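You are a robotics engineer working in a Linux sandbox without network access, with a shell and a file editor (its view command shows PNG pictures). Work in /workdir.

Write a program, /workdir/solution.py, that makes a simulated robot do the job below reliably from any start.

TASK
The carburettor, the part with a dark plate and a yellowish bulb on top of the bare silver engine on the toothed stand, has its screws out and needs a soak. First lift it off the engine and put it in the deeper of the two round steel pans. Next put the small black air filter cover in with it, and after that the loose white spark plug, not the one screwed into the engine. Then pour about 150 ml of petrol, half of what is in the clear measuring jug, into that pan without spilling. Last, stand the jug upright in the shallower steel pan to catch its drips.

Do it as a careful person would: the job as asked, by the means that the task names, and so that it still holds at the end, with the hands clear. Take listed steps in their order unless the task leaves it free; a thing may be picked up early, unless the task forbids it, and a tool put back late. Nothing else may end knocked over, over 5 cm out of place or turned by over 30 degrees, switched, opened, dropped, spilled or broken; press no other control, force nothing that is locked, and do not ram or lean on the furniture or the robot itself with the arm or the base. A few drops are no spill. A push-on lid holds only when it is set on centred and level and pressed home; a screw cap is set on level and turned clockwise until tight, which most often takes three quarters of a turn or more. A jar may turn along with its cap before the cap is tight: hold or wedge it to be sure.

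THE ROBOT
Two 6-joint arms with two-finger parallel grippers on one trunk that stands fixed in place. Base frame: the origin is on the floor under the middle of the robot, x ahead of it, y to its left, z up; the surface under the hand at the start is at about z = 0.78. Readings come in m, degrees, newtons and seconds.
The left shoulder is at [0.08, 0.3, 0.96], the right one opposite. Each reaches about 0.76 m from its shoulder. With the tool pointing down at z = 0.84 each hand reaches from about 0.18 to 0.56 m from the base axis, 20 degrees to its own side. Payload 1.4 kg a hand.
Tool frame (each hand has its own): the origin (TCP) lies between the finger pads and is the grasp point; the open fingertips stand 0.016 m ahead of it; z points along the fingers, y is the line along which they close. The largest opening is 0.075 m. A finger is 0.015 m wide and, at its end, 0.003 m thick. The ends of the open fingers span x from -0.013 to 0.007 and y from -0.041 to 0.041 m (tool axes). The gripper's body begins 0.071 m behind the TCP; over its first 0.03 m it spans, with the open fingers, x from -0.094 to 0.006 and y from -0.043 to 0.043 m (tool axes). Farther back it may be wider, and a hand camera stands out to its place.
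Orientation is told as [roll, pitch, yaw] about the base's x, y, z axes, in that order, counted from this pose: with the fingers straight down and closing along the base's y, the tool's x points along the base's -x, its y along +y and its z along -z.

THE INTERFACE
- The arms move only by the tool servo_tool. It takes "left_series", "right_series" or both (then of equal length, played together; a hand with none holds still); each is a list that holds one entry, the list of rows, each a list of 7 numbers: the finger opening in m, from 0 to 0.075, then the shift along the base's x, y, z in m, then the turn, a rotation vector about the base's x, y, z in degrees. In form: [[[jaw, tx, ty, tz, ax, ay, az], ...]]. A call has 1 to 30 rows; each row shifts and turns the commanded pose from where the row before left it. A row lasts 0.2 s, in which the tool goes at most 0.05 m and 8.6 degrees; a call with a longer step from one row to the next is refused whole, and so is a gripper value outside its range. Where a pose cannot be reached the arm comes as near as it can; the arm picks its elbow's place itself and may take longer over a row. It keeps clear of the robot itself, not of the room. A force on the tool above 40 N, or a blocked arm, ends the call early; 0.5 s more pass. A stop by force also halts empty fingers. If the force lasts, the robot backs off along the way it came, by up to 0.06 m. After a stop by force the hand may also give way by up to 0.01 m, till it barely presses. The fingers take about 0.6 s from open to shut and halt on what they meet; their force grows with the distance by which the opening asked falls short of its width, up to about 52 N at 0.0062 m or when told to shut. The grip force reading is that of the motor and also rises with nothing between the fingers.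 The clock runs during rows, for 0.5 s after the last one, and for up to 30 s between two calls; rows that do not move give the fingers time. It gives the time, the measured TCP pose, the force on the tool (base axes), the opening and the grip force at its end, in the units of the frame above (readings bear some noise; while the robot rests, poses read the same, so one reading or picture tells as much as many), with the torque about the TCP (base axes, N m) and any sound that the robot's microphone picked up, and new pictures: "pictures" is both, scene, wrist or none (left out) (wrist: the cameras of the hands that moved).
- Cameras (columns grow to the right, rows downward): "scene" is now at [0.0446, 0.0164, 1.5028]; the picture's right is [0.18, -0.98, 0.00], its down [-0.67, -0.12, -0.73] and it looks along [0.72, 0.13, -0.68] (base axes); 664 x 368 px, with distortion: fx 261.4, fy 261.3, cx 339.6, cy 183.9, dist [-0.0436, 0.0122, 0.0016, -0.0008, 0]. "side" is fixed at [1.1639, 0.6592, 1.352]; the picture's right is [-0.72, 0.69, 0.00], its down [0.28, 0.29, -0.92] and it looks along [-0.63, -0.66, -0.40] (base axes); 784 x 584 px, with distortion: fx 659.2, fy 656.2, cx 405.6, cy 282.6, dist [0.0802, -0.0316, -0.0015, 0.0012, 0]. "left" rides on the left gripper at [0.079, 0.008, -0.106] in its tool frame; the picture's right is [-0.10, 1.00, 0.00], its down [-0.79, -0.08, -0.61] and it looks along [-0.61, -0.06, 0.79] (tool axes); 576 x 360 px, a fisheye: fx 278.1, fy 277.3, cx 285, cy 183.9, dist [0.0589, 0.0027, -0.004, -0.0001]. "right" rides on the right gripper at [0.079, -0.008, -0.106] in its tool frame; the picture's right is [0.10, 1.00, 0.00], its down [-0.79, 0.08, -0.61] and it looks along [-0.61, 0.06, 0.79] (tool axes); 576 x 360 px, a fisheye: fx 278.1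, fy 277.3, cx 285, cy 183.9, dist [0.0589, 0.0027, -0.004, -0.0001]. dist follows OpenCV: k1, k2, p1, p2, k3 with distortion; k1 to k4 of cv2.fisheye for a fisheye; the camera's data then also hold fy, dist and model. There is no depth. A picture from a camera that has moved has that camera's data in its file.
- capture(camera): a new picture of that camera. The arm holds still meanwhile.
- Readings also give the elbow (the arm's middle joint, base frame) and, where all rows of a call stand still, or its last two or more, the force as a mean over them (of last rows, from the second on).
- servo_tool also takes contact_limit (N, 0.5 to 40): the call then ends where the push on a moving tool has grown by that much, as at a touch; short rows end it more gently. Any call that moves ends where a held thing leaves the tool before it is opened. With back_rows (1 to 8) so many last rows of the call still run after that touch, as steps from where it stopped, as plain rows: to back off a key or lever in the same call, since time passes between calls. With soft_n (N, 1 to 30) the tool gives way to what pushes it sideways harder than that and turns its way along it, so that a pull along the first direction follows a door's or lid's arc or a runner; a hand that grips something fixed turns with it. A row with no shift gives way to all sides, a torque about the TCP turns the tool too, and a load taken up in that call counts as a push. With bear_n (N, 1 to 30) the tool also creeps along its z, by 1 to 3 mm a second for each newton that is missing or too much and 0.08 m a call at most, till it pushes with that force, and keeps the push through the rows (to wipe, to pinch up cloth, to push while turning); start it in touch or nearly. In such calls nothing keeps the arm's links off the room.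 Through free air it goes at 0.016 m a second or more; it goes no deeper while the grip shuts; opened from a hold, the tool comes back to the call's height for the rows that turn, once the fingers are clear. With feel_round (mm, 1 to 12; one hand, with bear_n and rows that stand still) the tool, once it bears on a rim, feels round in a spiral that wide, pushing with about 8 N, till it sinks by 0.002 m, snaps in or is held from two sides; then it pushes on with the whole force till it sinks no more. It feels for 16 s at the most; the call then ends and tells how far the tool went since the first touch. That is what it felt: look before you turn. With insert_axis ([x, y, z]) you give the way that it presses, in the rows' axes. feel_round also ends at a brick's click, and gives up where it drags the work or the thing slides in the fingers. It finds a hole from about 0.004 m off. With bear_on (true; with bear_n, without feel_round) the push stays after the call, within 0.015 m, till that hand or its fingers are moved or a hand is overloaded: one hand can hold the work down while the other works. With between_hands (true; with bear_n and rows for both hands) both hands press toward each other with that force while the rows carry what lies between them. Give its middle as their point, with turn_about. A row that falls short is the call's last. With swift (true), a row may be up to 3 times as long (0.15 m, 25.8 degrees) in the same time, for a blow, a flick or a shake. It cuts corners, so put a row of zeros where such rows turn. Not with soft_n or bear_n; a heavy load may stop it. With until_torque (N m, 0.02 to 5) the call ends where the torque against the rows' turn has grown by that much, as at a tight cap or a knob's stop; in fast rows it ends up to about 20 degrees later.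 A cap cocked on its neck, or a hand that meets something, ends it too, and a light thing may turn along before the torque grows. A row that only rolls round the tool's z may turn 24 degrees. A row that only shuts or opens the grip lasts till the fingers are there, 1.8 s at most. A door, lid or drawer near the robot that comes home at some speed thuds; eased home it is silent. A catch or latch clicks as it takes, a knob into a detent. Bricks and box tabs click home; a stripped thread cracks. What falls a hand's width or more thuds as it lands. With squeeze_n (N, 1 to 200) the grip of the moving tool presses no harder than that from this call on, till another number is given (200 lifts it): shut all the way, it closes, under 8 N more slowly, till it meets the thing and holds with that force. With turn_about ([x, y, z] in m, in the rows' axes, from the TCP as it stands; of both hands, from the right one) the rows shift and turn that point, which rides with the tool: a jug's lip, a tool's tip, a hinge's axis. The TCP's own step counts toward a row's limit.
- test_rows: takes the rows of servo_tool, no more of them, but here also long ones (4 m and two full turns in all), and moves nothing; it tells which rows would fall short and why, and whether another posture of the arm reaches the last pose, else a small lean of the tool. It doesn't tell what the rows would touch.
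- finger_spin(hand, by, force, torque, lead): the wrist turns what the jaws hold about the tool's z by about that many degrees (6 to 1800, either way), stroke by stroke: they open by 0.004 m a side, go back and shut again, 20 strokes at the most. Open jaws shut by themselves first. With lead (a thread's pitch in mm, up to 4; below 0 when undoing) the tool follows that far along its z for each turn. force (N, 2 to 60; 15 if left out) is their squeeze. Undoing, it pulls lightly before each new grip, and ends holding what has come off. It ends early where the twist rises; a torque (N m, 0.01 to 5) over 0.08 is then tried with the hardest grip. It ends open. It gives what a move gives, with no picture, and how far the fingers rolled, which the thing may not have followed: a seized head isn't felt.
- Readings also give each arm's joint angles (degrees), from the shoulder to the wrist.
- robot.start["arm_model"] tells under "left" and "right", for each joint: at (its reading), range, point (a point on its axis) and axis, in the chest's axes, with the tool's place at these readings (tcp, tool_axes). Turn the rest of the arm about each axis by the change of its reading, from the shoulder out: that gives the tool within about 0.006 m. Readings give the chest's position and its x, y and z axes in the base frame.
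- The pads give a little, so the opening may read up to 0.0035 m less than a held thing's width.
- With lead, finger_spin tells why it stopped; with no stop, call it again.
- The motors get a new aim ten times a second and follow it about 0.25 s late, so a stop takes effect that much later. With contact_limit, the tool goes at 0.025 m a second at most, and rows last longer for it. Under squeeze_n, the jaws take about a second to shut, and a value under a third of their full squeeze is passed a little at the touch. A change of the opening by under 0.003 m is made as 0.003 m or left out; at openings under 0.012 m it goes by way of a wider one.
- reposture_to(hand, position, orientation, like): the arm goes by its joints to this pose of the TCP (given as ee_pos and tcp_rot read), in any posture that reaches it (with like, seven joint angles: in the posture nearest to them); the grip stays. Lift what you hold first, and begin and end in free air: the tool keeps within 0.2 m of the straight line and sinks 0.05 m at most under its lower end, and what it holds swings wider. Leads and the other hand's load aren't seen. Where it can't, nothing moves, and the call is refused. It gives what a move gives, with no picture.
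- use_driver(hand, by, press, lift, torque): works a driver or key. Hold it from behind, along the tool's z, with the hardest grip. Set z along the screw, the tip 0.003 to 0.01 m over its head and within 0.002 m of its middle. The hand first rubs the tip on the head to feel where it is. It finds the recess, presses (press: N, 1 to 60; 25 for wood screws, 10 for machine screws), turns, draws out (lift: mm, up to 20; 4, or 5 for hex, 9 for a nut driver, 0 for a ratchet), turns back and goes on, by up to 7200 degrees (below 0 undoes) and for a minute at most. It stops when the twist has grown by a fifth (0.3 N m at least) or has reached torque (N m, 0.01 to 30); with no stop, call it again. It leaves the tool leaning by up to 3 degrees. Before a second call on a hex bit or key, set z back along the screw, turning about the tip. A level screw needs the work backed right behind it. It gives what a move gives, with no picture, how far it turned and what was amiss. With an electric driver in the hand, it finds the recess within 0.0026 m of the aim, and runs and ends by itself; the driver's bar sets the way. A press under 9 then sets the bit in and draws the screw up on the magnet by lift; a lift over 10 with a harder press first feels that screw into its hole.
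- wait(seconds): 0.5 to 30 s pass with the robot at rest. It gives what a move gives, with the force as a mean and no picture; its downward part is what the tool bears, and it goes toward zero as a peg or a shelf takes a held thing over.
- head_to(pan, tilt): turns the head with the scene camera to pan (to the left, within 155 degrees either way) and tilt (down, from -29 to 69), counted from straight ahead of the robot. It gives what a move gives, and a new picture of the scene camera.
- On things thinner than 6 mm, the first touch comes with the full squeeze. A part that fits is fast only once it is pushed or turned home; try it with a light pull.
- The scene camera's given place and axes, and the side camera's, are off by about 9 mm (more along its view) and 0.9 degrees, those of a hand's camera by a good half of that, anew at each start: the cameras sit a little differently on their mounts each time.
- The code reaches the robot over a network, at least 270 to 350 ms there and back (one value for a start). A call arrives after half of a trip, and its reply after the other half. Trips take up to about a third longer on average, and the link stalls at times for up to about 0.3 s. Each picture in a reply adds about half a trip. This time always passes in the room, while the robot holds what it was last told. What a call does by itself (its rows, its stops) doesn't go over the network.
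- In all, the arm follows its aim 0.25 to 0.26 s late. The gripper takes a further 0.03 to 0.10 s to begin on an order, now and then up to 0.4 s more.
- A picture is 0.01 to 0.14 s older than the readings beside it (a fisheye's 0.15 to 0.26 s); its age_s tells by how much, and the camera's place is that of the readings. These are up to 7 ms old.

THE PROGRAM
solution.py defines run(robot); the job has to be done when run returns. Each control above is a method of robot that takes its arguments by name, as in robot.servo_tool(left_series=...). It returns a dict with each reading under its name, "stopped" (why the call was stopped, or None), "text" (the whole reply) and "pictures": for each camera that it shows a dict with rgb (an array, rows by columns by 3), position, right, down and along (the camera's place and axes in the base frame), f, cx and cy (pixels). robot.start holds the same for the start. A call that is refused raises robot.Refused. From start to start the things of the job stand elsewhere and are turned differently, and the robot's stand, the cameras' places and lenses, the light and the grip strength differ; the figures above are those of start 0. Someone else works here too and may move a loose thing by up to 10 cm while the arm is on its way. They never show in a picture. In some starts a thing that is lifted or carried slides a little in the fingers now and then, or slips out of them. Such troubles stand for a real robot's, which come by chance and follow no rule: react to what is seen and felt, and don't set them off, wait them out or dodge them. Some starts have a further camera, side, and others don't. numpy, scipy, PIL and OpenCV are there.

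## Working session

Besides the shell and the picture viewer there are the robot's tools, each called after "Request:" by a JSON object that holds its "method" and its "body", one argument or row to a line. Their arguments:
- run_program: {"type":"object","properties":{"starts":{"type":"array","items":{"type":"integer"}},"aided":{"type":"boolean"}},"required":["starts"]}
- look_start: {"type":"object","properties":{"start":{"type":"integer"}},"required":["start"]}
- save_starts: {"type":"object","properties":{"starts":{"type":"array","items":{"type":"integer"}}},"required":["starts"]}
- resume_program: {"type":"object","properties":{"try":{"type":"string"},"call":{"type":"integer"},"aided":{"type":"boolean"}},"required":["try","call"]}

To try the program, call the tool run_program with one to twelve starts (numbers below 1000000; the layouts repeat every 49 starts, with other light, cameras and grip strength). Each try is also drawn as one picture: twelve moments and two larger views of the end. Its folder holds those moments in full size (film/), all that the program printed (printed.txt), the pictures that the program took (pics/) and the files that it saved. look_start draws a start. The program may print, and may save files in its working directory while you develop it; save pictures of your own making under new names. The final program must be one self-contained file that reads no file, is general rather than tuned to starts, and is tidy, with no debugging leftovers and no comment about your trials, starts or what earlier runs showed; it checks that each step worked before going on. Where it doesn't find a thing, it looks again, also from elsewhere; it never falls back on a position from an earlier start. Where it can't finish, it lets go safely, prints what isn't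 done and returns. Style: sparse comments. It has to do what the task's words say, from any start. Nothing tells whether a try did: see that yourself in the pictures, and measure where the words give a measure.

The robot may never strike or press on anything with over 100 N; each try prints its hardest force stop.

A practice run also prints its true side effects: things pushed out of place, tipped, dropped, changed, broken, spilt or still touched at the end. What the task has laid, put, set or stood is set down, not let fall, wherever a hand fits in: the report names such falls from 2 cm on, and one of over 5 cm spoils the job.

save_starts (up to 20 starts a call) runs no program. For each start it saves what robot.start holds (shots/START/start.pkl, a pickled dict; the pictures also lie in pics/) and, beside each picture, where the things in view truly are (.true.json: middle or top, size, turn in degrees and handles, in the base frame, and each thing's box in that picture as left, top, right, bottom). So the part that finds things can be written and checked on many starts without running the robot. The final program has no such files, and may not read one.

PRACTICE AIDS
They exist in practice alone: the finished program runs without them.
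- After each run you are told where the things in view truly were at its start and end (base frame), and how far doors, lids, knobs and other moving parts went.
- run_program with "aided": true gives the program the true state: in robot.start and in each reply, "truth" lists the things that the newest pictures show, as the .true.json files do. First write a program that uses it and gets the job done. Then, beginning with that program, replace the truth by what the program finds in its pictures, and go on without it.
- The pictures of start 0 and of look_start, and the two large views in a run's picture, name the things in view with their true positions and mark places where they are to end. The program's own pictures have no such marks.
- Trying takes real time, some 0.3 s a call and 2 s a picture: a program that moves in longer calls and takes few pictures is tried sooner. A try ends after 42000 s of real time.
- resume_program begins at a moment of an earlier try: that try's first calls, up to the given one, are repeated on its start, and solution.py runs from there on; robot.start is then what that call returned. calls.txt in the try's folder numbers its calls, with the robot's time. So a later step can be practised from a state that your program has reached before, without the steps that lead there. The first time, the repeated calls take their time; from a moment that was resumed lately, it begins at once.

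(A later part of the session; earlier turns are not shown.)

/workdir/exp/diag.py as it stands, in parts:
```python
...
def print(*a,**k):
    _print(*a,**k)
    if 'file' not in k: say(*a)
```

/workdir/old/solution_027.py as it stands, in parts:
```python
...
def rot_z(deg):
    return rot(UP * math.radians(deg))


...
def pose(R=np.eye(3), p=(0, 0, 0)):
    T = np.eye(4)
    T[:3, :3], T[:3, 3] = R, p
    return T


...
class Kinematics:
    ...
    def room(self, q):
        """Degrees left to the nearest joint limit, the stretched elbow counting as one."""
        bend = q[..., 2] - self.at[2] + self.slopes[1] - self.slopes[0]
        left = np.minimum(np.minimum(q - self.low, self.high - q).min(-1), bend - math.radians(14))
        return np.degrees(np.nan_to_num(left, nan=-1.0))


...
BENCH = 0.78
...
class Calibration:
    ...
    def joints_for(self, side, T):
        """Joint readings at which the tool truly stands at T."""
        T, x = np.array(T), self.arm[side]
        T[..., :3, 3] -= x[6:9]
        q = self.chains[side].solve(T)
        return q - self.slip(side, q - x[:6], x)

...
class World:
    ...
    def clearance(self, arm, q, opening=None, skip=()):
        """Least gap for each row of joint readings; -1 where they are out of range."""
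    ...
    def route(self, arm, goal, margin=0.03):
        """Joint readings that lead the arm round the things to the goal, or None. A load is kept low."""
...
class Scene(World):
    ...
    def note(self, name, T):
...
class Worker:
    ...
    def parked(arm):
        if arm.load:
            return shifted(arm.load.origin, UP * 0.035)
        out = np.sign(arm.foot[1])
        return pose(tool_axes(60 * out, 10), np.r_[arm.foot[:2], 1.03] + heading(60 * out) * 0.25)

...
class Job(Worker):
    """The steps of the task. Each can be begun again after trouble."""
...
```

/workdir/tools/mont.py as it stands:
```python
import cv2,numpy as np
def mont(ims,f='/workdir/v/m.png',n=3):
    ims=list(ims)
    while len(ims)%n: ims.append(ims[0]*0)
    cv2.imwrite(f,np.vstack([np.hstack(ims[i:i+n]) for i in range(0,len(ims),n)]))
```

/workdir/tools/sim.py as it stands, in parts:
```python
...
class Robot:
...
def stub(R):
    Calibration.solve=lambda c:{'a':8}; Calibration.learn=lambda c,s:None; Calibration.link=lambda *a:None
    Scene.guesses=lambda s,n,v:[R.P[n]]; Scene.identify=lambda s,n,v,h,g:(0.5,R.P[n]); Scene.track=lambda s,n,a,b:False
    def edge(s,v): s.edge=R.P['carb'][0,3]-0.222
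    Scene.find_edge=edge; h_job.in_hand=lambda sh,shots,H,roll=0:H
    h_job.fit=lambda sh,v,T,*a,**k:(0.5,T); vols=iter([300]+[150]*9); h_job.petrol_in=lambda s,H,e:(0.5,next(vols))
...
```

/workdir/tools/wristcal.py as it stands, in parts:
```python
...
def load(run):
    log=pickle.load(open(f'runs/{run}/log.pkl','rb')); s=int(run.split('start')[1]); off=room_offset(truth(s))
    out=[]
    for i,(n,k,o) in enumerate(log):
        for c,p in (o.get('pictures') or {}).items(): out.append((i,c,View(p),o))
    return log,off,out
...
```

```bash
cd /workdir && cat src/c_arm.py; sed -n '/^class Kinematics/,/^class View/p' src/a_geom.py; cat tools/sim.py | head -80
```

```text
from b_calib import *


class Trouble(Exception):
    """A step that went wrong."""


# pose: of the thing in the tool's axes; origin: the tool's pose when it was taken
Load = namedtuple("Load", "name points pose origin")


class Rig:
    """The robot, its newest readings and its calibration."""

    def __init__(self, robot):
        self.robot = robot
        self.now = start = robot.start
        chest = pose(np.array(start["chest axes"]).T, start["chest position"])
        chains = {s: Kinematics(start["arm_model"][s], chest) for s in SIDES}
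        self.cal = Calibration(chains, None)
        self.arms = self.left, self.right = Arm(self, "left"), Arm(self, "right")

    def call(self, name, **args):
        try:
            reply = getattr(self.robot, name)(**args)
        except self.robot.Refused as refusal:
            raise Trouble(str(refusal)) from refusal
        if "left_ee_pos" in reply:
            self.now = reply
        return reply


class Arm:
    """Moves one hand to true poses. Rows shift the command, so the sag already taken up stays taken up."""

    def __init__(self, rig, side):
        self.rig, self.side, self.cal = rig, side, rig.cal
        self.chain = rig.cal.chains[side]
        self.jaw = JAW
        self.load = None
        self.own = np.zeros(6)

    def reading(self, name):
        return self.rig.now[f"{self.side}_{name}"]

    @property
    def q(self):
        return np.radians(self.reading("joint angles"))[Kinematics.JOINTS]

    @property
    def width(self):
        return self.reading("width")

    @property
    def empty(self):
        return self.width < 0.0015

    @property
    def held(self):
        return apply(self.load.pose, self.load.points) if self.load else None

    @property
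    def read(self):
        return pose(Rotation.from_euler("xyz", self.reading("tcp_rot"), degrees=True).as_matrix() @ DOWN_POSE,
                    self.reading("ee_pos"))

    @property
    def tool(self):
        return self.cal.tool_at(self.side, self.q, self.read) @ twist(self.own)

    @property
    def foot(self):
        return self.chain.points[0]

    def holds(self, name):
        return bool(self.load) and self.load.name == name

    def rows(self, start, stops, step, turn):
        rows = []
        for stop in stops:
            far, angle = gap(start, stop)
            n = max(1, math.ceil(max(far / step, angle / turn)))
            move = np.r_[stop[:3, 3] - start[:3, 3], np.degrees(rotvec(stop[:3, :3] @ start[:3, :3].T))] / n
            rows += [[self.jaw] + move.tolist()] * n
            start = stop
        return rows

    def send(self, rows, **options):
        """Plays rows. Tells whether all of them were within reach."""
        for i in range(0, len(rows), 30):
            reply = self.rig.call("servo_tool", **{f"{self.side}_series": [rows[i:i + 30]]}, **options)
            if reply["stopped"]:
                raise Trouble(reply["stopped"])
            if self.load and self.empty:
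                raise Trouble("it slipped out of the fingers")
            if any("out of reach" in key for key in reply):
                return False
        return True

    def play(self, path, step=0.035, turn=6.0):
        """Follows a list of joint readings."""
        return self.send(self.rows(self.read, self.chain.forward(path), step, turn))

    def follow(self, poses, step=0.012, turn=4.0):
        """Follows a list of true poses."""
        path = self.cal.joints_for(self.side, poses @ inv(twist(self.own)))
        if np.isnan(path).any():
            raise Trouble("out of reach")
        return self.play(path, step, turn)

    def slide(self, T, step=0.012):
        return self.follow(line(self.tool, T), step)

    def settle(self, T, budget=0.025):
        """Works off what sag and friction leave. The budget (m) keeps a blocked arm from being wound up."""
        for _ in range(4):
            here, read = self.tool, self.read
            far, angle = gap(here, T)
            if far < 0.0015 and angle < 0.6 or budget < 0.001:
                break
            gain = min(0.9, budget / (far + 1e-6))
            budget -= gain * far
            self.send(self.rows(read, [blend(here, T, gain) @ inv(here) @ read], 0.01, 3.0))

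    def arrive(self, T, step):
        """Goes the last bit to a pose at which the hand may touch something. Gives how far short it stays."""
        self.slide(T, step)
        self.settle(T, np.clip(1.4 * gap(self.tool, T)[0] - 0.001, 0.003, 0.018))
        return gap(self.tool, T)[0]

    def grip(self, opening):
        self.jaw = float(np.clip(opening, 0.0, JAW))
        self.load = None
        self.send([[self.jaw] + [0.0] * 6] * 2)

    def shoot(self):
        picture = self.rig.call("capture", camera=self.side)["pictures"][self.side]
        shot = self.cal.place(Shot(picture, self.side, self.q, self.read, self.width))
        if self.load:
            shot.hidden = [self.held]
        return shot

    def sight(self):
        """A picture, from which the hand also learns how far it is off in this posture."""
        shot = self.shoot()
        self.cal.link(shot, 0.002, 0.016)
        if self.cal.refine(shot, give=4.0) >= 30:
            self.own = shot.own
        shot.own = self.own
        return self.cal.place(shot)
class Kinematics:
    """One arm's chain, from the model that the robot reports. Takes single values or arrays of them."""

    JOINTS = [0, 1, 3, 4, 5, 6]

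    def __init__(self, model, chest):
        j = self.JOINTS
        self.at = np.radians(model["at"])[j]
        self.low, self.high = np.radians(model["range"])[j].T
        self.points = apply(chest, np.array(model["point"])[j])
        self.axes = np.array([unit(a) for a in np.array(model["axis"])[j] @ chest[:3, :3].T])
        axes = Rotation.from_matrix(np.array(model["tool_axes"]).T).as_matrix()
        self.home = chest @ pose(axes, model["tcp"])
        wrist = self.points[4] + self.axes[4] * ((self.points[5] - self.points[4]) @ self.axes[4])
        self.points[4] = wrist
        self.wrist = apply(inv(self.home), wrist)
        self.out = np.cross(self.axes[1], UP)
        links = np.diff(self.points[1:5], axis=0)
        self.lengths = np.hypot(links @ self.out, links[:, 2])
        self.slopes = np.arctan2(links @ self.out, links[:, 2])

    def frames(self, q):
        """The tool's pose, and each joint's place and the turn of the link after it."""
        q = np.asarray(q, float)
        R, t = np.eye(3), np.zeros(q.shape[:-1] + (3,))
        points, links = [], []
        for i in range(6):
            points.append(R @ self.points[i] + t)
            R = R @ turns(self.axes[i], q[..., i] - self.at[i])
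            links.append(R)
            t = points[i] - R @ self.points[i]
        T = np.zeros(q.shape[:-1] + (4, 4))
        T[..., :3, :3], T[..., :3, 3], T[..., 3, 3] = R @ self.home[:3, :3], R @ self.home[:3, 3] + t, 1
        return T, points, links

    def forward(self, q):
        return self.frames(q)[0]

    def solve(self, T):
        """Joint angles with the elbow up; NaN where the arm is too short."""
        R = T[..., :3, :3]
        wrist = R @ self.wrist + T[..., :3, 3] - self.points[0]
        swing = angle_about(self.axes[0], self.out, wrist)
        back = turns(self.axes[0], -swing)
        wrist = (back @ wrist[..., None])[..., 0] + self.points[0] - self.points[1]
        R = back @ R
        hand = np.arctan2(R[..., 2] @ self.out, R[..., 2, 2]) % (2 * np.pi)
        a, b, c = self.lengths
        r, z = wrist @ self.out - c * np.sin(hand), wrist[..., 2] - c * np.cos(hand)
        with np.errstate(invalid="ignore"):
            bend = np.arccos((r * r + z * z - a * a - b * b) / (2 * a * b))
        upper = np.arctan2(r, z) - np.arctan2(b * np.sin(bend), a + b * np.cos(bend))
        pitch = np.stack([upper, upper + bend, hand], -1) - self.slopes % (2 * np.pi)
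        pitch[..., 0] = (pitch[..., 0] + np.pi) % (2 * np.pi) - np.pi
        R = turns(self.axes[1], -pitch[..., 2]) @ R
        yaw = angle_about(self.axes[4], self.home[:3, 2], R[..., 2])
        roll = angle_about(self.axes[5], self.home[:3, 0], (turns(self.axes[4], -yaw) @ R)[..., 0])
        return self.at + np.stack([swing, pitch[..., 0], pitch[..., 1] - pitch[..., 0],
                                   pitch[..., 2] - pitch[..., 1], yaw, roll], -1)

    def room(self, q):
        """Degrees left to the nearest joint limit, the stretched elbow counting as one."""
        bend = q[..., 2] - self.at[2] + self.slopes[1] - self.slopes[0]
        left = np.minimum(np.minimum(q - self.low, self.high - q).min(-1), bend - math.radians(14))
        return np.degrees(np.nan_to_num(left, nan=-1.0))


class View:
"""offline planning check: perfect servo, perception from truth. usage: par.sh tools/sim.py [starts]"""
import sys,os,time,pickle,traceback
sys.path[:0]=['/workdir/src','/workdir/tools']
from lay import truth
import h_job,g_scene
from h_job import *
np.set_printoptions(precision=3,suppress=True,linewidth=170)
NAMES={'carb':'carburettor','cover':'air filter cover','plug':'new spark plug','tin':'steel wash tin','dish':'screw dish','jug':'measuring jug'}
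class Robot:
    class Refused(Exception): pass
    def __init__(s,k):
        s.start=pickle.load(open(f'/workdir/shots/{k}/start.pkl','rb')); T=truth(k); s.now=dict(s.start)
        s.P={n:pose(rot_z(T[m]['yaw']),T[m]['centre'][:2]+[T[m]['foot_top_z'][0]]) for n,m in NAMES.items()}
        s.P['jug']=s.P['jug']@pose(p=[-0.0155,0,0]); s.P['plug']=shifted(s.P['plug'],UP*0.009)@pose(rot(Y*np.pi/2))
        s.ch={h:Kinematics(s.start['arm_model'][h],pose(np.eye(3),s.start['chest position'])) for h in SIDES}
        s.cmd={h:s.ch[h].home.copy() for h in SIDES}; s.T=dict(s.cmd); s.held={}; s.rows=s.calls=s.pics=0; s.notes=[]
    def servo_tool(s,**kw):
        h='left' if 'left_series' in kw else 'right'; far=False; s.calls+=1
        for r in kw[h+'_series'][0]:
            assert np.linalg.norm(r[1:4])<=0.05 and np.linalg.norm(r[4:])<=8.6 and 0<=r[0]<=0.075,r
            s.rows+=1; C=s.cmd[h]; s.cmd[h]=C=pose(rot(np.radians(r[4:]))@C[:3,:3],C[:3,3]+r[1:4]); q=s.ch[h].solve(C)
            if np.isnan(q).any() or (q<s.ch[h].low).any() or (q>s.ch[h].high).any(): far=True; continue
            s.T[h]=C; s.now[h+'_joint angles']=np.insert(np.degrees(q),2,0).tolist(); s.now[h+'_ee_pos']=C[:3,3].tolist()
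            s.now[h+'_tcp_rot']=Rotation.from_matrix(C[:3,:3]@DOWN_POSE).as_euler('xyz',degrees=True).tolist()
            if r[0]==0 and h not in s.held:
                n=min(s.P,key=lambda n:KINDS[n].shape.distance(apply(inv(s.P[n]),C[:3,3])))
                s.held[h]=(n,inv(C)@s.P[n]); s.now[h+'_width']=s.w if n in PARTS else .0096
            elif r[0]>0:
                if h in s.held:
                    n=s.held.pop(h)[0]; ref=s.P['tin' if n!='jug' else 'dish']; d=(apply(s.P[n],KINDS[n].shape.middle)-ref[:3,3])*1e3
                    s.notes.append(f"{n}@{d[0]:.0f},{d[1]:.0f},{d[2]:.0f} y{bearing(s.P[n][:3,0 if n!='plug' else 2]):.0f} t{math.degrees(math.acos(min(1,s.P[n][2,2]))):.0f} r{s.ch[h].room(q):.0f}")
                s.now[h+'_width']=r[0]
            if h in s.held: s.P[s.held[h][0]]=C@s.held[h][1]
        if far: s.notes.append('FAR'); s.cmd[h]=s.T[h].copy()
        return dict(s.now,**({'x out of reach':1} if far else {}))
    def capture(s,camera): s.pics+=1; return dict(pictures=s.start['pictures'])
    def head_to(s,**kw): s.pics+=1; return dict(s.now)
    def wait(s,**kw): return dict(s.now)
def stub(R):
    Calibration.solve=lambda c:{'a':8}; Calibration.learn=lambda c,s:None; Calibration.link=lambda *a:None
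    Scene.guesses=lambda s,n,v:[R.P[n]]; Scene.identify=lambda s,n,v,h,g:(0.5,R.P[n]); Scene.track=lambda s,n,a,b:False
    def edge(s,v): s.edge=R.P['carb'][0,3]-0.222
    Scene.find_edge=edge; h_job.in_hand=lambda sh,shots,H,roll=0:H
    h_job.fit=lambda sh,v,T,*a,**k:(0.5,T); vols=iter([300]+[150]*9); h_job.petrol_in=lambda s,H,e:(0.5,next(vols))
_pf=Job.pinch_for
def pf(s,arm,n):
    o=_pf(s,arm,n)
    if o is not None:
        T=s.scene.where(n)@o[0]; ax=inv(o[0])[:3,:3]@o[1].axis
        s.rig.robot.w=o[1].width; s.rig.robot.notes.append(f"<{n} p{o[1].cost} lean{math.degrees(math.atan2(-T[2,0],-T[2,2])):.0f} roll{math.degrees(math.asin(T[2,1])):.0f} off{math.degrees(math.acos(min(1,abs(ax[1])))):.0f}>")
    return o
Job.pinch_for=pf
if __name__=='__main__':
    starts=[int(x) for x in sys.argv[2:]] or sorted(int(x) for x in os.listdir('/workdir/shots'))
    for k in starts[int(sys.argv[1])::2]:
        R=Robot(k); stub(R); t=time.process_time(); h_job.print=lambda s:R.notes.append('|'+s+'|')
        try: run(R)
        except Exception: print(traceback.format_exc())
        print(f's {k:2d} cpu {time.process_time()-t:.0f} calls {R.calls} rows {R.rows} pics {R.pics}',' ; '.join(R.notes),flush=True)
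```

```bash
cd /workdir && cat tools/build.py; cat tools/fake.py | head -120; ls exp tools
```

```text
import sys,re,glob
def body(f):
    return ''.join(l for l in open(f) if not re.match(r'from [a-z]_\w+ import \*',l)).strip('\n')
parts=[body(f) for f in sorted(glob.glob('/workdir/src/[a-z]_*.py'))]
if len(sys.argv)>1:
    parts.append(body('/workdir/exp/wrap.py'))
    parts+=[body(f'/workdir/exp/{n}.py') for n in sys.argv[1:] if n!='log']
open('/workdir/solution.py','w').write('\n\n\n'.join(parts)+'\n')
from shapes import *
_st=pickle.load(open('shots/1/start.pkl','rb'))
CH={h:Kinematics(_st['arm_model'][h],pose(np.array(_st['chest axes']).T,_st['chest position'])) for h in SIDES}
class FakeArm: pass
def fake(h,jaw=0.075,c=None):
    c=c or Calibration(CH,None)
    a=FakeArm(); a.cal=c; a.side=h; a.chain=c.chains[h]; a.jaw=jaw; a.foot=a.chain.points[0]; a.held=None; a.q=a.chain.at; return a
STARTS=sorted(int(x) for x in os.listdir('shots'))
def aided_world(TRUTH):
    w=World(); P=lambda n,z=None: pose(rot_z(TRUTH[n]['yaw']),TRUTH[n]['centre'][:2]+[BENCH])
    w.things['engine']=(P('carburettor'),[('box',(-0.062,-0.105,0.14),(0.07,0.075,0.27)),('box',(-0.04,-0.055,0.25),(0.05,0.055,0.29)),('box',(0,0,0.17),(0.03,0.11,0.205)),('drum',0.12,(0,0.145)),('box',(-0.15,-0.04,0.15),(-0.05,0.08,0.25))])
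    w.things['tin']=(P('steel wash tin'),[('wall',(0.0735,0.003),(0.080,0.055),0.004)])
    w.things['dish']=(P('screw dish'),[('wall',(0.067,0.003),(0.073,0.040),0.002)])
    return w
exp:
base.py
common.py
diag.py
drop.py
dry.py
e1.py
e2.py
e3.py
e4.py
e5.py
e6.py
e7.py
e8.py
wrap.py

tools:
anyw.py
build.py
cal2.py
data.py
dev.py
f1.py
f2.py
fake.py
fitmodel.py
g1.py
g2.py
gload.py
grips.py
gset.py
gtest.py
h1.py
hd.py
hv.py
idstat.py
inh.py
inh2.py
lay.py
learn.py
logio.py
ls.py
mkexp.sh
mkmap.py
mont.py
notes.py
p1.py
p2.py
p3.py
p4.py
p5.py
p6.py
par.sh
pmont.py
prep.py
pure.py
s1.py
s2.py
s3.py
s4.py
s5.py
s6.py
shapes.py
sim.py
sub.py
tball.py
tcal.py
tik.py
tips.py
tips2.py
tipset.py
tiptest.py
tops.py
tr.py
unused.py
wet.py
wristcal.py
```

```bash
cd /workdir && cat > solution.py <<'E'
import pickle
def run(robot):
    s={k:v for k,v in robot.start.items() if k!='pictures'}
    pickle.dump(s,open('st.pkl','wb'))
    print(robot.start['text'][:1500])
E
cat tools/lay.py | head -30; cat tools/par.sh; cat src/g_scene.py
```

```text
import json,glob,os,pickle,numpy as np
def truth(s):
    T={}
    for f in glob.glob(f'/workdir/shots/{s}/pics/*.true.json'):
        for t in json.load(open(f))['things']: T.setdefault(t['name'],t)
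    return T
if __name__=='__main__':
  names=set()
  for s in sorted(int(x) for x in os.listdir('shots')):
    T=truth(s); names|=set(T)
    st=pickle.load(open(f'shots/{s}/start.pkl','rb'))
    o=f"{s:2d} {'S' if 'side' in st['pictures'] else ' '} "
    for n in ['carburettor','sprocket engine stand','steel wash tin','air filter cover','new spark plug','measuring jug','screw dish']:
        t=T.get(n)
        o+= (f"{n.split()[-1][:4]} {t['centre'][0]:.2f},{t['centre'][1]:+.2f} {t['yaw']:+4.0f}|" if t else f"{n.split()[-1][:4]} ---------------|")
    print(o, T['steel wash tin']['foot_top_z'][0], st['left_ee_pos'][2], st['chest position'])
  print(names)
#!/bin/bash
export OMP_NUM_THREADS=1 OPENBLAS_NUM_THREADS=1; f=$1; shift
python $f 0 "$@" >/tmp/o0 2>&1 & python $f 1 "$@" >/tmp/o1 2>&1; wait
if grep -q Traceback /tmp/o0 /tmp/o1; then cat /tmp/o0 /tmp/o1; else sort -k2,2 -s /tmp/o0 /tmp/o1; fi
from f_things import *
PARTS = ("carb", "cover", "plug")
TILES = np.stack(np.meshgrid(np.arange(0.3, 0.9, 0.16), np.arange(-0.56, 0.6, 0.16), BENCH), -1).reshape(-1, 3)
AHEAD = (0, 52)
LIKELY = 0.7


def at_hand(points):
    return (points[..., 0] < 0.92) & (np.abs(points[..., 1]) < 0.68) & (points[..., 2] > BENCH - 0.001)


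def best_of(found):
    return max(found, key=lambda f: f[0], default=(0.0, None))


def lying(kind, ground, rests, every=1):
    return [pose(rot_z(yaw), ground) @ rest for rest in rests for yaw in kind.yaws[::every]]


def scan(shape, view, poses, step):
    """The best match on each tile of the bench."""
    return [found for tile in TILES
            for found in search(shape, [view], [shifted(T, tile) for T in poses], square(0.08, step), step)]


def tinted_poses(tints, possible):
    """Sets of poses that put a thing's two tinted spots where the pictures show such spots."""
    around = Rotation.random(4000, random_state=0).apply(UP)
    found = []
    for (a, first), (b, second) in itertools.permutations(tints, 2):
        for score, place in first.places(possible):
            others = place + around * np.linalg.norm(b - a)
            votes = second.votes(others).sum(0) * possible(others)
            ways = [(score + votes[k], pose(facing(around[k]), place)) for k in np.argsort(-votes)[:60]]
            found += [(total, [A @ pose(rot_z(spin)) @ inv(pose(facing(b - a), a)) for spin in range(0, 360, 12)])
                      for total, A in distinct(ways, 4, angle=12)]
    return [poses for _, poses in sorted(found, key=lambda f: -f[0])[:6]]


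def in_hand(shape, shots, H, roll=3):
    """A held thing's pose in the tool's axes. It is taken to have slid only where that fits clearly better."""
    views, pads = [shot.from_tool() for shot in shots], np.zeros(3)
    slides = search(shape, views, [pose(rot(Y * a)) @ H for a in np.radians(np.arange(-21, 22, 7))],
                    square(0.016, 0.002)[:, [0, 2, 1]], 0.003, keep=3)
    tries = ([(0, H, 0.0006, (0.6, 0.6, roll / 5)), (0.02, H, (0.003, 0.002, 0.003), (3, 3, roll))]
             + [(0.05, T, (0.003, 0.002, 0.003), (3, 5, roll)) for _, T in slides])
    return best_of((score - doubt - 6 * np.linalg.norm(apply(U - H, shape.hull), axis=1).mean(), U)
                   for doubt, *near in tries for score, U in [fit(shape, views, *near, pads)])[1]


def petrol_in(shots, H, expected):
    """How well the surface shows in pictures of the held jug at several tilts, and the volume (ml) under it."""
    patches = [Patch(shot.from_tool(), apply(H, JUG.middle), JUG.radius + 0.015) for shot in shots]

    def one_rater(patch, up, volume, near, slack, jug_weight):
        """Rows hold the jug's turn and shift, the error of the vertical and the change of the volume."""
        def state(x):
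            poses = moved(H, np.zeros(3), x)
            return poses, np.einsum("ni,nij->nj", up + np.cross(x[:, 6:9], up), poses[:, :3, :3])

        def rate(x):
            poses, ups = state(x)
            shear = np.tile(np.eye(4), (len(x), 1, 1))
            shear[:, 2, :2] = was[:2] / was[2] - ups[:, :2] / ups[:, 2:]
            shear[:, 2, 3] = (x[:, 9] - near[9]) * SCALE_Z[4] / SCALE_ML[4]
            return jug_weight * jug(poses) + surface(poses @ shear)

        (P,), (was,) = state(near[None])
        jug, surface = (patch.scorer(shape, P, slack)[0] for shape in (JUG, petrol_surface(was, volume + near[9])))
        return rate

    def rater(volume, near, slack, jug_weight=1.5):
        rates = [one_rater(p, shot.tool[2, :3], volume, near, slack, jug_weight) for p, shot in zip(patches, shots)]
        return lambda x: np.mean([rate(x) for rate in rates], 0)

    def reading(volume):
        spread = np.r_[np.radians([2] * 3), [0.002] * 3, np.radians([1.3] * 3), 25]
        best = climb(functools.partial(rater, volume), spread, rounds=8)[1]
        return rater(volume, best, 0.001, 0)(best[None])[0], volume + best[9]

    # The jug's own bottom looks like a very low level.
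    found = max(map(reading, range(90, 400, 30)), key=lambda f: f[0] - 0.0005 * abs(f[1] - expected) - (f[1] < 65))
    return reading(reading(found[1])[1])


class Scene(World):
    """Finds the things in pictures and keeps track of where they are."""

    def __init__(self, rig):
        super().__init__()
        self.rig = rig
        self.before, self.lost = {}, set()

    def where(self, name):
        return self.things[name][0]

    def middle(self, name):
        return apply(self.where(name), KINDS[name].shape.middle)

    def in_tin(self, name):
        offset = self.middle(name) - self.where("tin")[:3, 3]
        return np.hypot(*offset[:2]) < 0.072 and offset[2] < 0.085

    def note(self, name, T):
        if name == "tin" and name in self.things:
            for part in [part for part in PARTS if part in self.things and self.in_tin(part)]:
                self.note(part, shifted(self.where(part), T[:3, 3] - self.where(name)[:3, 3]))
        if name == "carb" and name not in self.before:
            stand = pose(rot_z(bearing(T[:3, 0])), np.r_[T[:2, 3], BENCH + SEAT]) @ inv(ON_ENGINE)
            self.things["engine"] = (stand, ENGINE.solids)
        self.things[name] = (T, KINDS[name].shape.solids)
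        self.lost.discard(name)

    def hiding(self, *names):
        return lambda points: self.distance(points, (*names, "bench", "trunk", "jug")) + 0.002

    def look(self, pan=None, tilt=None):
        """A picture from the head, with the arms masked."""
        rig = self.rig
        reply = rig.call("capture", camera="scene") if pan is None else rig.call("head_to", pan=pan, tilt=tilt)
        view = rig.cal.place(View(reply["pictures"]["scene"]))
        for arm in rig.arms:
            centres, radii = arm_balls(arm, arm.q[None])
            view.hide(centres[0, radii > 0], radii[radii > 0])
        return view

    def find_edge(self, view):
        xs = np.arange(0.19, 0.45, 0.004)
        grid = np.stack(np.meshgrid(xs, np.linspace(-0.5, 0.5, 60), BENCH), -1)[:, :, 0]
        grey = np.log(sample(view.rgb, view.project(grid)).mean(2) + 12)
        self.edge = xs[1 + np.median(grey[:, 2:] - grey[:, :-2], 0).argmax()]

    def on_engine(self, view):
        """Likely poses of the carburettor: a yellow bulb within reach, with the plate and the stand that go with it."""
        bulbs = [f for f in scan(BULB, view, [pose(p=UP * (SEAT + BULB_AT[2]))], 0.003)
                 if min(np.hypot(*(f[1][:2, 3] - arm.foot[:2])) for arm in self.rig.arms) < 0.62]
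        for bulb, B in distinct(bulbs, 4):
            turned = [B @ pose(rot_z(yaw)) @ pose(p=-BULB_AT) for yaw in range(0, 360, 8)]
            for plate, T in search(CARB, [view], turned, square(0.004, 0.002), 0.003, keep=3):
                stands = [T @ pose(rot_z(yaw)) @ inv(ON_ENGINE) for yaw in (-6, 0, 6)]
                yield bulb / 2 + plate + best_of(search(ENGINE, [view], stands, square(0.008, 0.002), 0.004))[0], T

    def changes(self, name, view):
        """The head's picture, masked to what looks different since a thing was picked up."""
        before = self.before[name]
        px = before.project(view.eye + view.rays(np.dstack(np.meshgrid(np.arange(view.w), np.arange(view.h)))))
        now, then = (blurred(np.log(rgb + np.float32(14)), 0.8) for rgb in (view.rgb, sample(before.rgb, px)))
        now -= np.median(now - then, (0, 1))
        near = np.ones((3, 3), np.uint8)
        change = np.maximum(now - cv2.dilate(then, near), cv2.erode(then, near) - now).max(2)
        change *= before.inside(px) * view.clear() * sample(before.clear(), px)
        fresh = copy.copy(view)
        fresh.mask = cv2.dilate(cv2.medianBlur(np.uint8(change > 0.1), 3), near, iterations=3)
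        return fresh

    def grounds_in(self, name, view):
        """Places at which a thing would lie in the part of a picture that counts."""
        points = square(0.68, 0.034) + (0, 0, BENCH + (0.32 if name == "carb" else 0.08))
        points = points[points[:, 0] > self.edge - 0.02]
        for _ in range(20):
            points[:, 2] -= np.maximum(self.distance(points, (name, "trunk", "jug")), 0)
        points = thinned(np.vstack([points, points * (1, 1, 0) + UP * BENCH]), 0.01)
        px = view.project(points + UP * 0.01)
        share = view.inside(px) * sample(blurred(np.float32(view.clear()), 5), px)
        return [T[:3, 3] for _, T in distinct([(s, pose(p=p)) for s, p in zip(share, points) if s > 0.1], 24, 0.04)]

    def guesses(self, name, view):
        """Poses at which the head's picture may show a thing, the likeliest first."""
        kind = KINDS[name]
        if name in self.before:
            fresh = self.changes(name, view)
            found = [f for ground in self.grounds_in(name, fresh) for f in
                     search(kind.shape, [fresh], lying(kind, ground, kind.rests, 2), square(0.032, 0.004), 0.004)]
            found.append((0.12, self.where(name)))
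        elif name == "carb":
            found = self.on_engine(view)
        else:
            poses = lying(kind, np.zeros(3), kind.rests[:1], max(1, len(kind.yaws) // 15))
            found = [(score + 0.2 * in_sight(self.hiding(*KINDS), apply(T, [kind.shape.middle]), view.eye, 0.5)[0], T)
                     for score, T in scan(kind.shape, view, poses, 0.004)]
        found = [(score - self.doubt(name, T), T) for score, T in found if at_hand(apply(T, kind.shape.middle))]
        return [T for _, T in distinct(found, 3, 0.07, 360)]

    def doubt(self, name, T):
        """What speaks against a place: it is far from where the thing was, or another thing is there."""
        far = {other: np.linalg.norm(self.middle(other) - apply(T, KINDS[name].shape.middle))
               for other in KINDS if other in self.things}
        strayed = min(0.1, 0.5 * far.pop(name, 0))
        among_parts = bool(self.before) and name not in self.before and far.get("tin", 1) < 0.085
        return strayed + 0.1 * any(d < 0.02 for d in far.values()) + 0.3 * among_parts

    @staticmethod
    def ground(name, T):
        shape = KINDS[name].shape
        centre = apply(T, shape.middle) if name in PARTS else T[:3, 3]
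        return np.r_[centre[:2], max(apply(T, shape.hull)[:, 2].min(), BENCH)]

    def propped(self, name, views, ground):
        """The best matches among the poses, any way up, in which a thing lies on what is near it."""
        shape, spots = KINDS[name].shape, square(0.044, 0.004)
        tops = self.relief(ground, 0.11, (name, "trunk"))
        poses = [pose(R, ground + UP * 0.04 - R @ shape.middle)
                 for R in Rotation.random(900, random_state=0).as_matrix()]
        rises = [resting_heights(tops, apply(T, shape.skin(0.007)) - ground * (1, 1, 0), spots) for T in poses]
        return search(shape, views, poses, spots + np.minimum(rises, 0.06)[..., None] * UP, 0.005, keep=8)

    def identify(self, name, shots, head, guess):
        """The score and pose of the best match near a guess. What has been handled may lie any way up, or lean."""
        kind, ground, handled = KINDS[name], self.ground(name, guess), name in self.before
        views, raised = shots if len(shots) > 1 else shots + [head], ground[2] > BENCH + 0.003
        refit = functools.partial(fit, kind.shape, views, blocked=self.hiding(name), floor=BENCH - 0.001)
        height = functools.partial(self.distance, skip=(name, "trunk"))
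        shifts = np.vstack([square(0.03, 0.003) + UP * z for z in ((-0.016, -0.008, 0, 0.008, 0.016)
                                                                    if raised and handled else (0,))])
        tries = search(kind.shape, views, lying(kind, ground, kind.rests if handled else kind.rests[:1]),
                       shifts, 0.004, keep=6 if handled else 3)
        found = [refit(T, (0.005, 0.005, 0.004 if raised else 0.0005), (0.5, 0.5, 8)) for _, T in tries]
        tints = [(at, Tint(shots + [head], *spot)) for at, *spot in CARB_TINTS if name == "carb"]
        if handled:
            tries += distinct([f for poses in tinted_poses(tints, lambda p: at_hand(p) & (height(p) < 0.09))
                               for f in search(kind.shape, views, poses, np.zeros((1, 3)), 0.004, 2)], 4, 0.01, 20)
            if np.linalg.norm(ground - self.middle("tin")) < 0.125:
                tries += self.propped(name, views, ground)
            found += [(score - 0.02, U) for score, U in (refit(T, 0.006, 12) for _, T in tries)]

        def credit(T):
            colour = sum(0.1 * tint.votes(apply(T, [at])).sum() - 0.09 for at, tint in tints)
            return min(colour, 0.1) - 8 * max(0, height(apply(T, kind.shape.skin(0.007))).min() - 0.006)

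        return best_of((score + credit(T), T) for score, T in found)

    def track(self, name, shot, head):
        """Updates a thing's pose from a hand's and the head's picture. Tells whether it has been moved."""
        kind, T, hiding = KINDS[name], self.where(name), self.hiding(name)
        views, spread = [shot, head], ((0.004, 0.004, 0.001), (0.3, 0.3, 3))
        here = fit(kind.shape, views, T, *spread, blocked=hiding)[0]
        tries = [f for tile in square(0.076, 0.076)
                 for f in search(kind.shape, views, [shifted(T, tile)], square(0.04, 0.004), 0.004)]
        there, other = best_of(fit(kind.shape, views, U, *spread, blocked=hiding) for _, U in distinct(tries, 2))
        if there > max(1.6 * here, LIKELY * kind.sure) and gap(T, other)[0] > 0.012:
            self.note(name, other)
            return True
        if here < 0.4 * kind.sure:
            self.lost.add(name)
            raise Trouble(f"the {kind.label} is not where it was")
        score, T = fit(kind.shape, [shot], T, *spread, blocked=hiding)
        if score > LIKELY * kind.sure and name != "plug" and not self.rig.right.holds("jug"):
            self.note(name, T)
        return False
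```

Request:
{"method": "resume_program", "body": {
  "try": "027_start43",
  "call": 257
}}

```text
start 43: the program ran to its end; ended at 689 s after 0 calls; force stops 0; side effects: none; picture: runs/028_start43/film.png
truly, at the start (base frame, m): carburettor middle [0.512, 0.174, 1.049], turned -125.0 degrees; steel wash tin middle [0.563, -0.108, 0.809], turned -19.0 degrees; air filter cover middle [0.402, 0.377, 0.793], turned -99.0 degrees; new spark plug middle [0.35, 0.284, 0.789], turned -90.0 degrees; measuring jug middle [0.563, -0.395, 0.852], turned 96.0 degrees; screw dish middle [0.758, -0.196, 0.801], turned -93.0 degrees; starter cup middle [0.491, 0.187, 0.982], turned to 0.0 degrees (shut 0.0, open 360.0); sprocket engine stand middle [0.507, 0.165, 0.85], turned -90.0 degrees; bare engine middle [0.506, 0.18, 0.985], turned -125.0 degrees; choke lever middle [0.483, 0.198, 1.059], turned to 0.0 degrees (shut 0.0, open 40.0); intake block middle [0.517, 0.159, 1.021], turned -125.0 degrees; primer bulb middle [0.499, 0.133, 1.046], slid to -0.0 (shut 0.0, open 0.006); stop switch wire middle [0.589, 0.237, 0.992]; throttle lever middle [0.531, 0.138, 1.046], turned to -0.0 degrees (shut 0.0, open 60.0); spark plug middle [0.571, 0.113, 0.97], turned -125.0 degrees; oily cotton rag middle [0.612, -0.638, 0.794]
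truly, at the end (base frame, m): carburettor middle [0.556, -0.107, 0.802], turned -139.0 degrees; steel wash tin middle [0.563, -0.108, 0.809], turned -19.0 degrees; air filter cover middle [0.546, -0.112, 0.834], turned -140.0 degrees; new spark plug middle [0.606, -0.09, 0.792], turned -36.0 degrees; measuring jug middle [0.549, -0.409, 0.852], turned -176.0 degrees; screw dish middle [0.758, -0.196, 0.801], turned -93.0 degrees; oily cotton rag middle [0.612, -0.638, 0.794]; throttle lever middle [0.566, -0.147, 0.799], turned to -0.0 degrees (shut 0.0, open 60.0); primer bulb middle [0.534, -0.143, 0.799], slid to -0.0 (shut 0.0, open 0.006)
truly, parts that move: starter cup turns from 0 (shut) to 360 (open) degrees: 0 at the start, 0 to 0 on the way, 0 at the end; choke lever turns from 0 (shut) to 40 (open) degrees: 0 at the start, 0 to 0 on the way, 0 at the end; primer bulb slides from 0 (shut) to 6 (open) mm: -0 at the start, -0 to -0 on the way, -0 at the end; throttle lever turns from 0 (shut) to 60 (open) degrees: -0 at the start, -0 to -0 on the way, -0 at the end; toolbox hasp turns from 186 (shut) to 0 (open) degrees: -0 at the start, -0 to -0 on the way, -0 at the end
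time: 689.0
left_ee_pos: [0.1811, 0.5299, 1.041]
left_tcp_rot: [-0.9, -12.7, 62.6]
left_contact_force: [2.5, 1.5, 1.3]
left_ft_torque: [0.03, 0.03, 0.06]
left_width: 0.0262
left_grip_force: 0.0
left_joint angles: [-62.8, -3.1, 0.0, 92.8, 77.7, 89.0, -0.2]
left_elbow: [0.063, 0.3051, 1.2241]
right_ee_pos: [0.5596, -0.46, 0.9926]
right_tcp_rot: [4.3, -27.9, 1.1]
right_contact_force: [-2.5, 1.4, 0.7]
right_ft_torque: [0.01, -0.08, -0.03]
right_width: 0.0228
right_grip_force: 0.0
right_joint angles: [-20.6, 57.6, 0.0, 16.4, 81.3, 75.9, -19.7]
right_elbow: [0.287, -0.3849, 1.1021]
right joints allow a turn about the tool's z of: [0.0, -10.0]
chest position: [0.0001, -0.0001, 0.9598]
chest axes: [[1.0, 0.0, 0.0], [0.0, 1.0, 0.0], [0.0, 0.0, 1.0]]
head pan, tilt: [-0.1, 52.0]
```

Request:
{"method": "save_starts", "body": {
  "starts": [40,41,42,43,44,45,46,47,48]
}}

```text
shots/40: start.pkl, pics/000_scene.true.json, pics/000_right.true.json, pics/000_left.true.json, pics/000_side.true.json
shots/41: start.pkl, pics/000_scene.true.json, pics/000_right.true.json, pics/000_left.true.json, pics/000_side.true.json
shots/42: start.pkl, pics/000_scene.true.json, pics/000_right.true.json, pics/000_left.true.json, pics/000_side.true.json
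shots/43: start.pkl, pics/000_scene.true.json, pics/000_right.true.json, pics/000_left.true.json, pics/000_side.true.json
shots/44: start.pkl, pics/000_scene.true.json, pics/000_right.true.json, pics/000_left.true.json, pics/000_side.true.json
shots/45: start.pkl, pics/000_scene.true.json, pics/000_right.true.json, pics/000_left.true.json, pics/000_side.true.json
shots/46: start.pkl, pics/000_scene.true.json, pics/000_right.true.json, pics/000_left.true.json, pics/000_side.true.json
shots/47: start.pkl, pics/000_scene.true.json, pics/000_right.true.json, pics/000_left.true.json, pics/000_side.true.json
shots/48: start.pkl, pics/000_scene.true.json, pics/000_right.true.json, pics/000_left.true.json, pics/000_side.true.json
```

```bash
cd /workdir && cp old/solution_027.py solution.py && cat > /tmp/r43.py <<'E'
import sys; sys.argv=['x']
sys.path[:0]=['/workdir/tools']
from sim import *
R=Robot(43); stub(R)
st=pickle.load(open('/workdir/runs/028_start43/st.pkl','rb'))
j=Job(R); j.rig.now=st
a=j.rig.right
print(np.degrees(a.chain.low),np.degrees(a.chain.high),np.degrees(a.q),a.chain.room(a.q))
for n in R.P: j.scene.note(n,R.P[n])
j.scene.note('jug',pose(rot_z(-176),(0.549,-0.409,BENCH))@pose(p=[-0.0155,0,0]))
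print(j.scene.clearance(a,a.q))
t=time.time(); p=j.scene.route(a,j.cal.joints_for('right',j.parked(a)),0.025); print(None if p is None else len(p),time.time()-t)
print(np.degrees(a.chain.slopes),a.chain.lengths,np.degrees(a.chain.at))
E
python /tmp/r43.py; bash tools/par.sh tools/sim.py 43 47
```

```text
[-148.  -88.    2.  -88.    2. -118.] [173. 118. 175.  88. 178. 118.] [-20.6  57.6  16.4  81.3  75.9 -19.7] -11.360111845408978
[-1.]
None 3.063654899597168
[  26.866  106.566 -179.121] [0.264 0.252 0.074] [ 0.33 26.85 93.46 60.6  89.67 -0.27]
s 43 cpu 16 calls 174 rows 2256 pics 101 <carb p0 lean50 roll0 off0> ; carb@-8,-6,25 y-130 t0 r45 ; <cover p0 lean50 roll0 off0> ; cover@-9,-9,59 y-140 t0 r27 ; <plug p0 lean45 roll-0 off20> ; plug@43,26,38 y-39 t75 r35 ; jug@-214,-216,73 y-174 t0 r23 ; jug@-6,-22,88 y-90 t0 r30 ; |Done; poured about 150 of 300 ml.|
s 47 cpu 20 calls 153 rows 2070 pics 94 <carb p0 lean40 roll0 off0> ; carb@-11,9,27 y-170 t0 r66 ; <cover p0 lean40 roll0 off0> ; cover@-15,9,61 y-0 t0 r63 ; <plug p0 lean25 roll-0 off10> ; plug@46,-8,21 y-70 t90 r39 ; jug@11,-16,88 y-40 t0 r43 ; |Done; poured about 150 of 300 ml.|
```

```bash
cd /workdir && cat tools/pure.py; cat tools/pmont.py; ls runs/027_start47/pics/*.png | sed 's/.*\///;s/.png//' | tr '\n' ' '; sed -n 195,312p runs/027_start47/calls.txt | grep -v servo | tr '\n' ';'
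```

```text
"""rebuild shots + calibration of a run without logs: P=Pure('021_start104'); P.view(n, opening)"""
import sys,glob,os,json,pickle,re
sys.path[:0]=['/workdir/src','/workdir/tools']
from h_job import *
import h_job,g_scene
cv2.setNumThreads(1)
np.set_printoptions(precision=4,suppress=True,linewidth=170)
class Pure:
    def __init__(s,run):
        s.d=f'/workdir/runs/{run}'; k=re.search(r'start(\d+)',run).group(1)
        class R: start=pickle.load(open(f'/workdir/shots_x/{k}/start.pkl','rb'))
        s.rig=Rig(R); s.cal=s.rig.cal
        s.mount={a.side:inv(a.read)@View(R.start['pictures'][a.side]).told for a in s.rig.arms}
        s.files={int(os.path.basename(f)[:3]):f for f in sorted(glob.glob(s.d+'/pics/*.png')) if '000_' not in f}
        s.cam={n:os.path.basename(f)[4:-4] for n,f in s.files.items()}
        heads=[n for n in s.cam if s.cam[n]=='scene']; c=s.cal; c.overview=s.view(heads[0])
        if os.path.exists(s.d+'/cal.pkl'): c.head,c.arm=pickle.load(open(s.d+'/cal.pkl','rb'))
        else:
            for n in s.cam:
                if heads[0]<n<heads[1]: c.shots[s.cam[n]].append(s.view(n))
            c.solve()
            for side in SIDES:
                ns=[n for n in s.cam if n>heads[1] and s.cam[n]==side][:6]
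                c.learn([s.view(n) for n in ns])
            pickle.dump((c.head,c.arm),open(s.d+'/cal.pkl','wb'))
    def view(s,n,opening=0.075):
        p=json.load(open(s.files[n][:-3]+'json')); p['rgb']=cv2.imread(s.files[n])[...,::-1].copy(); h=s.cam[n]
        v=View(p)
        if h!='scene':
            read=v.told@inv(s.mount[h]); v=Shot(p,h,s.cal.chains[h].solve(read),read,opening)
        v.i=n
        return s.cal.place(v)
    def seq(s): return ' '.join(f'{n}{c[0].upper()}' for n,c in s.cam.items())
def draw(v,shape,T,im=None,col=(0,255,0)):
    im=v.rgb[...,::-1].copy() if im is None else im
    for x,y in v.project(apply(T,shape.marks(apply(inv(T),v.eye),0.002)[:,:3])):
        if abs(x)<2000 and abs(y)<2000: cv2.circle(im,(int(x),int(y)),0,col,-1)
    return im
def sheet(ims,n=3,f='m'):
    ims=list(ims)
    while len(ims)%n: ims.append(ims[0]*0)
    cv2.imwrite(f'/workdir/v/{f}.png',np.vstack([np.hstack(ims[i:i+n]) for i in range(0,len(ims),n)]))
"""mont.py RUNDIR cam from to [step] -> v/m.png"""
import sys,glob,cv2,numpy as np,os
d,cam,a,b=sys.argv[1],sys.argv[2],int(sys.argv[3]),int(sys.argv[4]); st=int(sys.argv[5]) if len(sys.argv)>5 else 1
fs=[f for f in sorted(glob.glob(f'/workdir/runs/{d}/pics/*_{cam}.png')) if a<=int(os.path.basename(f)[:3])<=b][::st][:12]
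ims=[]
for f in fs:
    im=cv2.imread(f); cv2.putText(im,os.path.basename(f)[:3],(5,20),0,0.7,(0,255,255),2); ims.append(im)
while len(ims)%3: ims.append(ims[0]*0)
cv2.imwrite('/workdir/v/m.png',np.vstack([np.hstack(ims[i:i+3]) for i in range(0,len(ims),3)])); print([os.path.basename(f)[:3] for f in fs])
000_left 000_right 000_scene 000_side 004_scene 007_left 010_left 012_left 015_left 017_left 020_left 022_left 025_left 030_right 032_right 035_right 037_right 040_right 042_right 045_right 048_right 052_scene 058_left 060_left 062_left 068_scene 070_left 073_left 075_left 080_left 081_scene 087_left 088_scene 098_left 104_left 105_scene 114_left 116_left 121_scene 123_left 125_left 127_left 134_left 135_scene 141_left 142_scene 152_left 158_left 159_scene 168_left 171_left 172_scene 177_scene 179_left 181_left 183_left 189_left 190_scene 193_left 194_scene 201_left 210_left 211_scene 221_left 223_left 228_scene 231_right 233_right 235_right 239_scene 242_right 244_right 246_right 250_scene 252_right 254_right 256_right 261_right 263_scene 267_right 268_scene 276_right 278_right 279_scene 282_right 285_right 288_right 291_right 295_right 296_scene 307_right 310_right 313_right 317_right 325_right 326_scene 195 510.1 s capture;199 529.4 s head_to;202 542.9 s capture;204 546.5 s capture;206 550.3 s capture;209 565.1 s head_to;212 577.6 s capture;214 580.1 s capture;216 582.5 s capture;219 596.6 s head_to;221 606.0 s capture;223 609.0 s capture;225 612.1 s capture;230 628.2 s capture;231 628.7 s capture;235 634.3 s capture;236 634.8 s capture;242 645.0 s wait;244 647.4 s capture;246 656.0 s capture;247 656.5 s capture;249 661.7 s wait;250 662.0 s capture;252 665.6 s wait;253 665.9 s capture;255 669.3 s wait;256 669.6 s capture;258 672.8 s wait;259 673.1 s capture;263 682.7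 s capture;264 683.2 s capture;272 706.7 s wait;274 710.8 s wait;275 711.1 s capture;277 714.5 s wait;278 714.9 s capture;280 718.1 s wait;281 718.4 s capture;283 721.6 s wait;284 721.9 s capture;292 744.7 s capture;293 745.8 s capture;294 749.8 s wait;296 757.1 s wait;298 764.3 s wait;300 771.6 s wait;
```

```bash
cd /workdir && ls -la shots_x | head -5; ln -s /workdir/shots/47 shots_x/47 2>/dev/null; python tools/pmont.py 027_start47 right 228 246
```

```text
total 48
drwxr-xr-x 12 agent agent 4096 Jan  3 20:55 .
drwxr-xr-x 12 agent agent 4096 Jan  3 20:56 ..
drwxr-xr-x  3 agent agent 4096 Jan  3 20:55 100
drwxr-xr-x  3 agent agent 4096 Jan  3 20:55 103
['231', '233', '235', '242', '244', '246']
```

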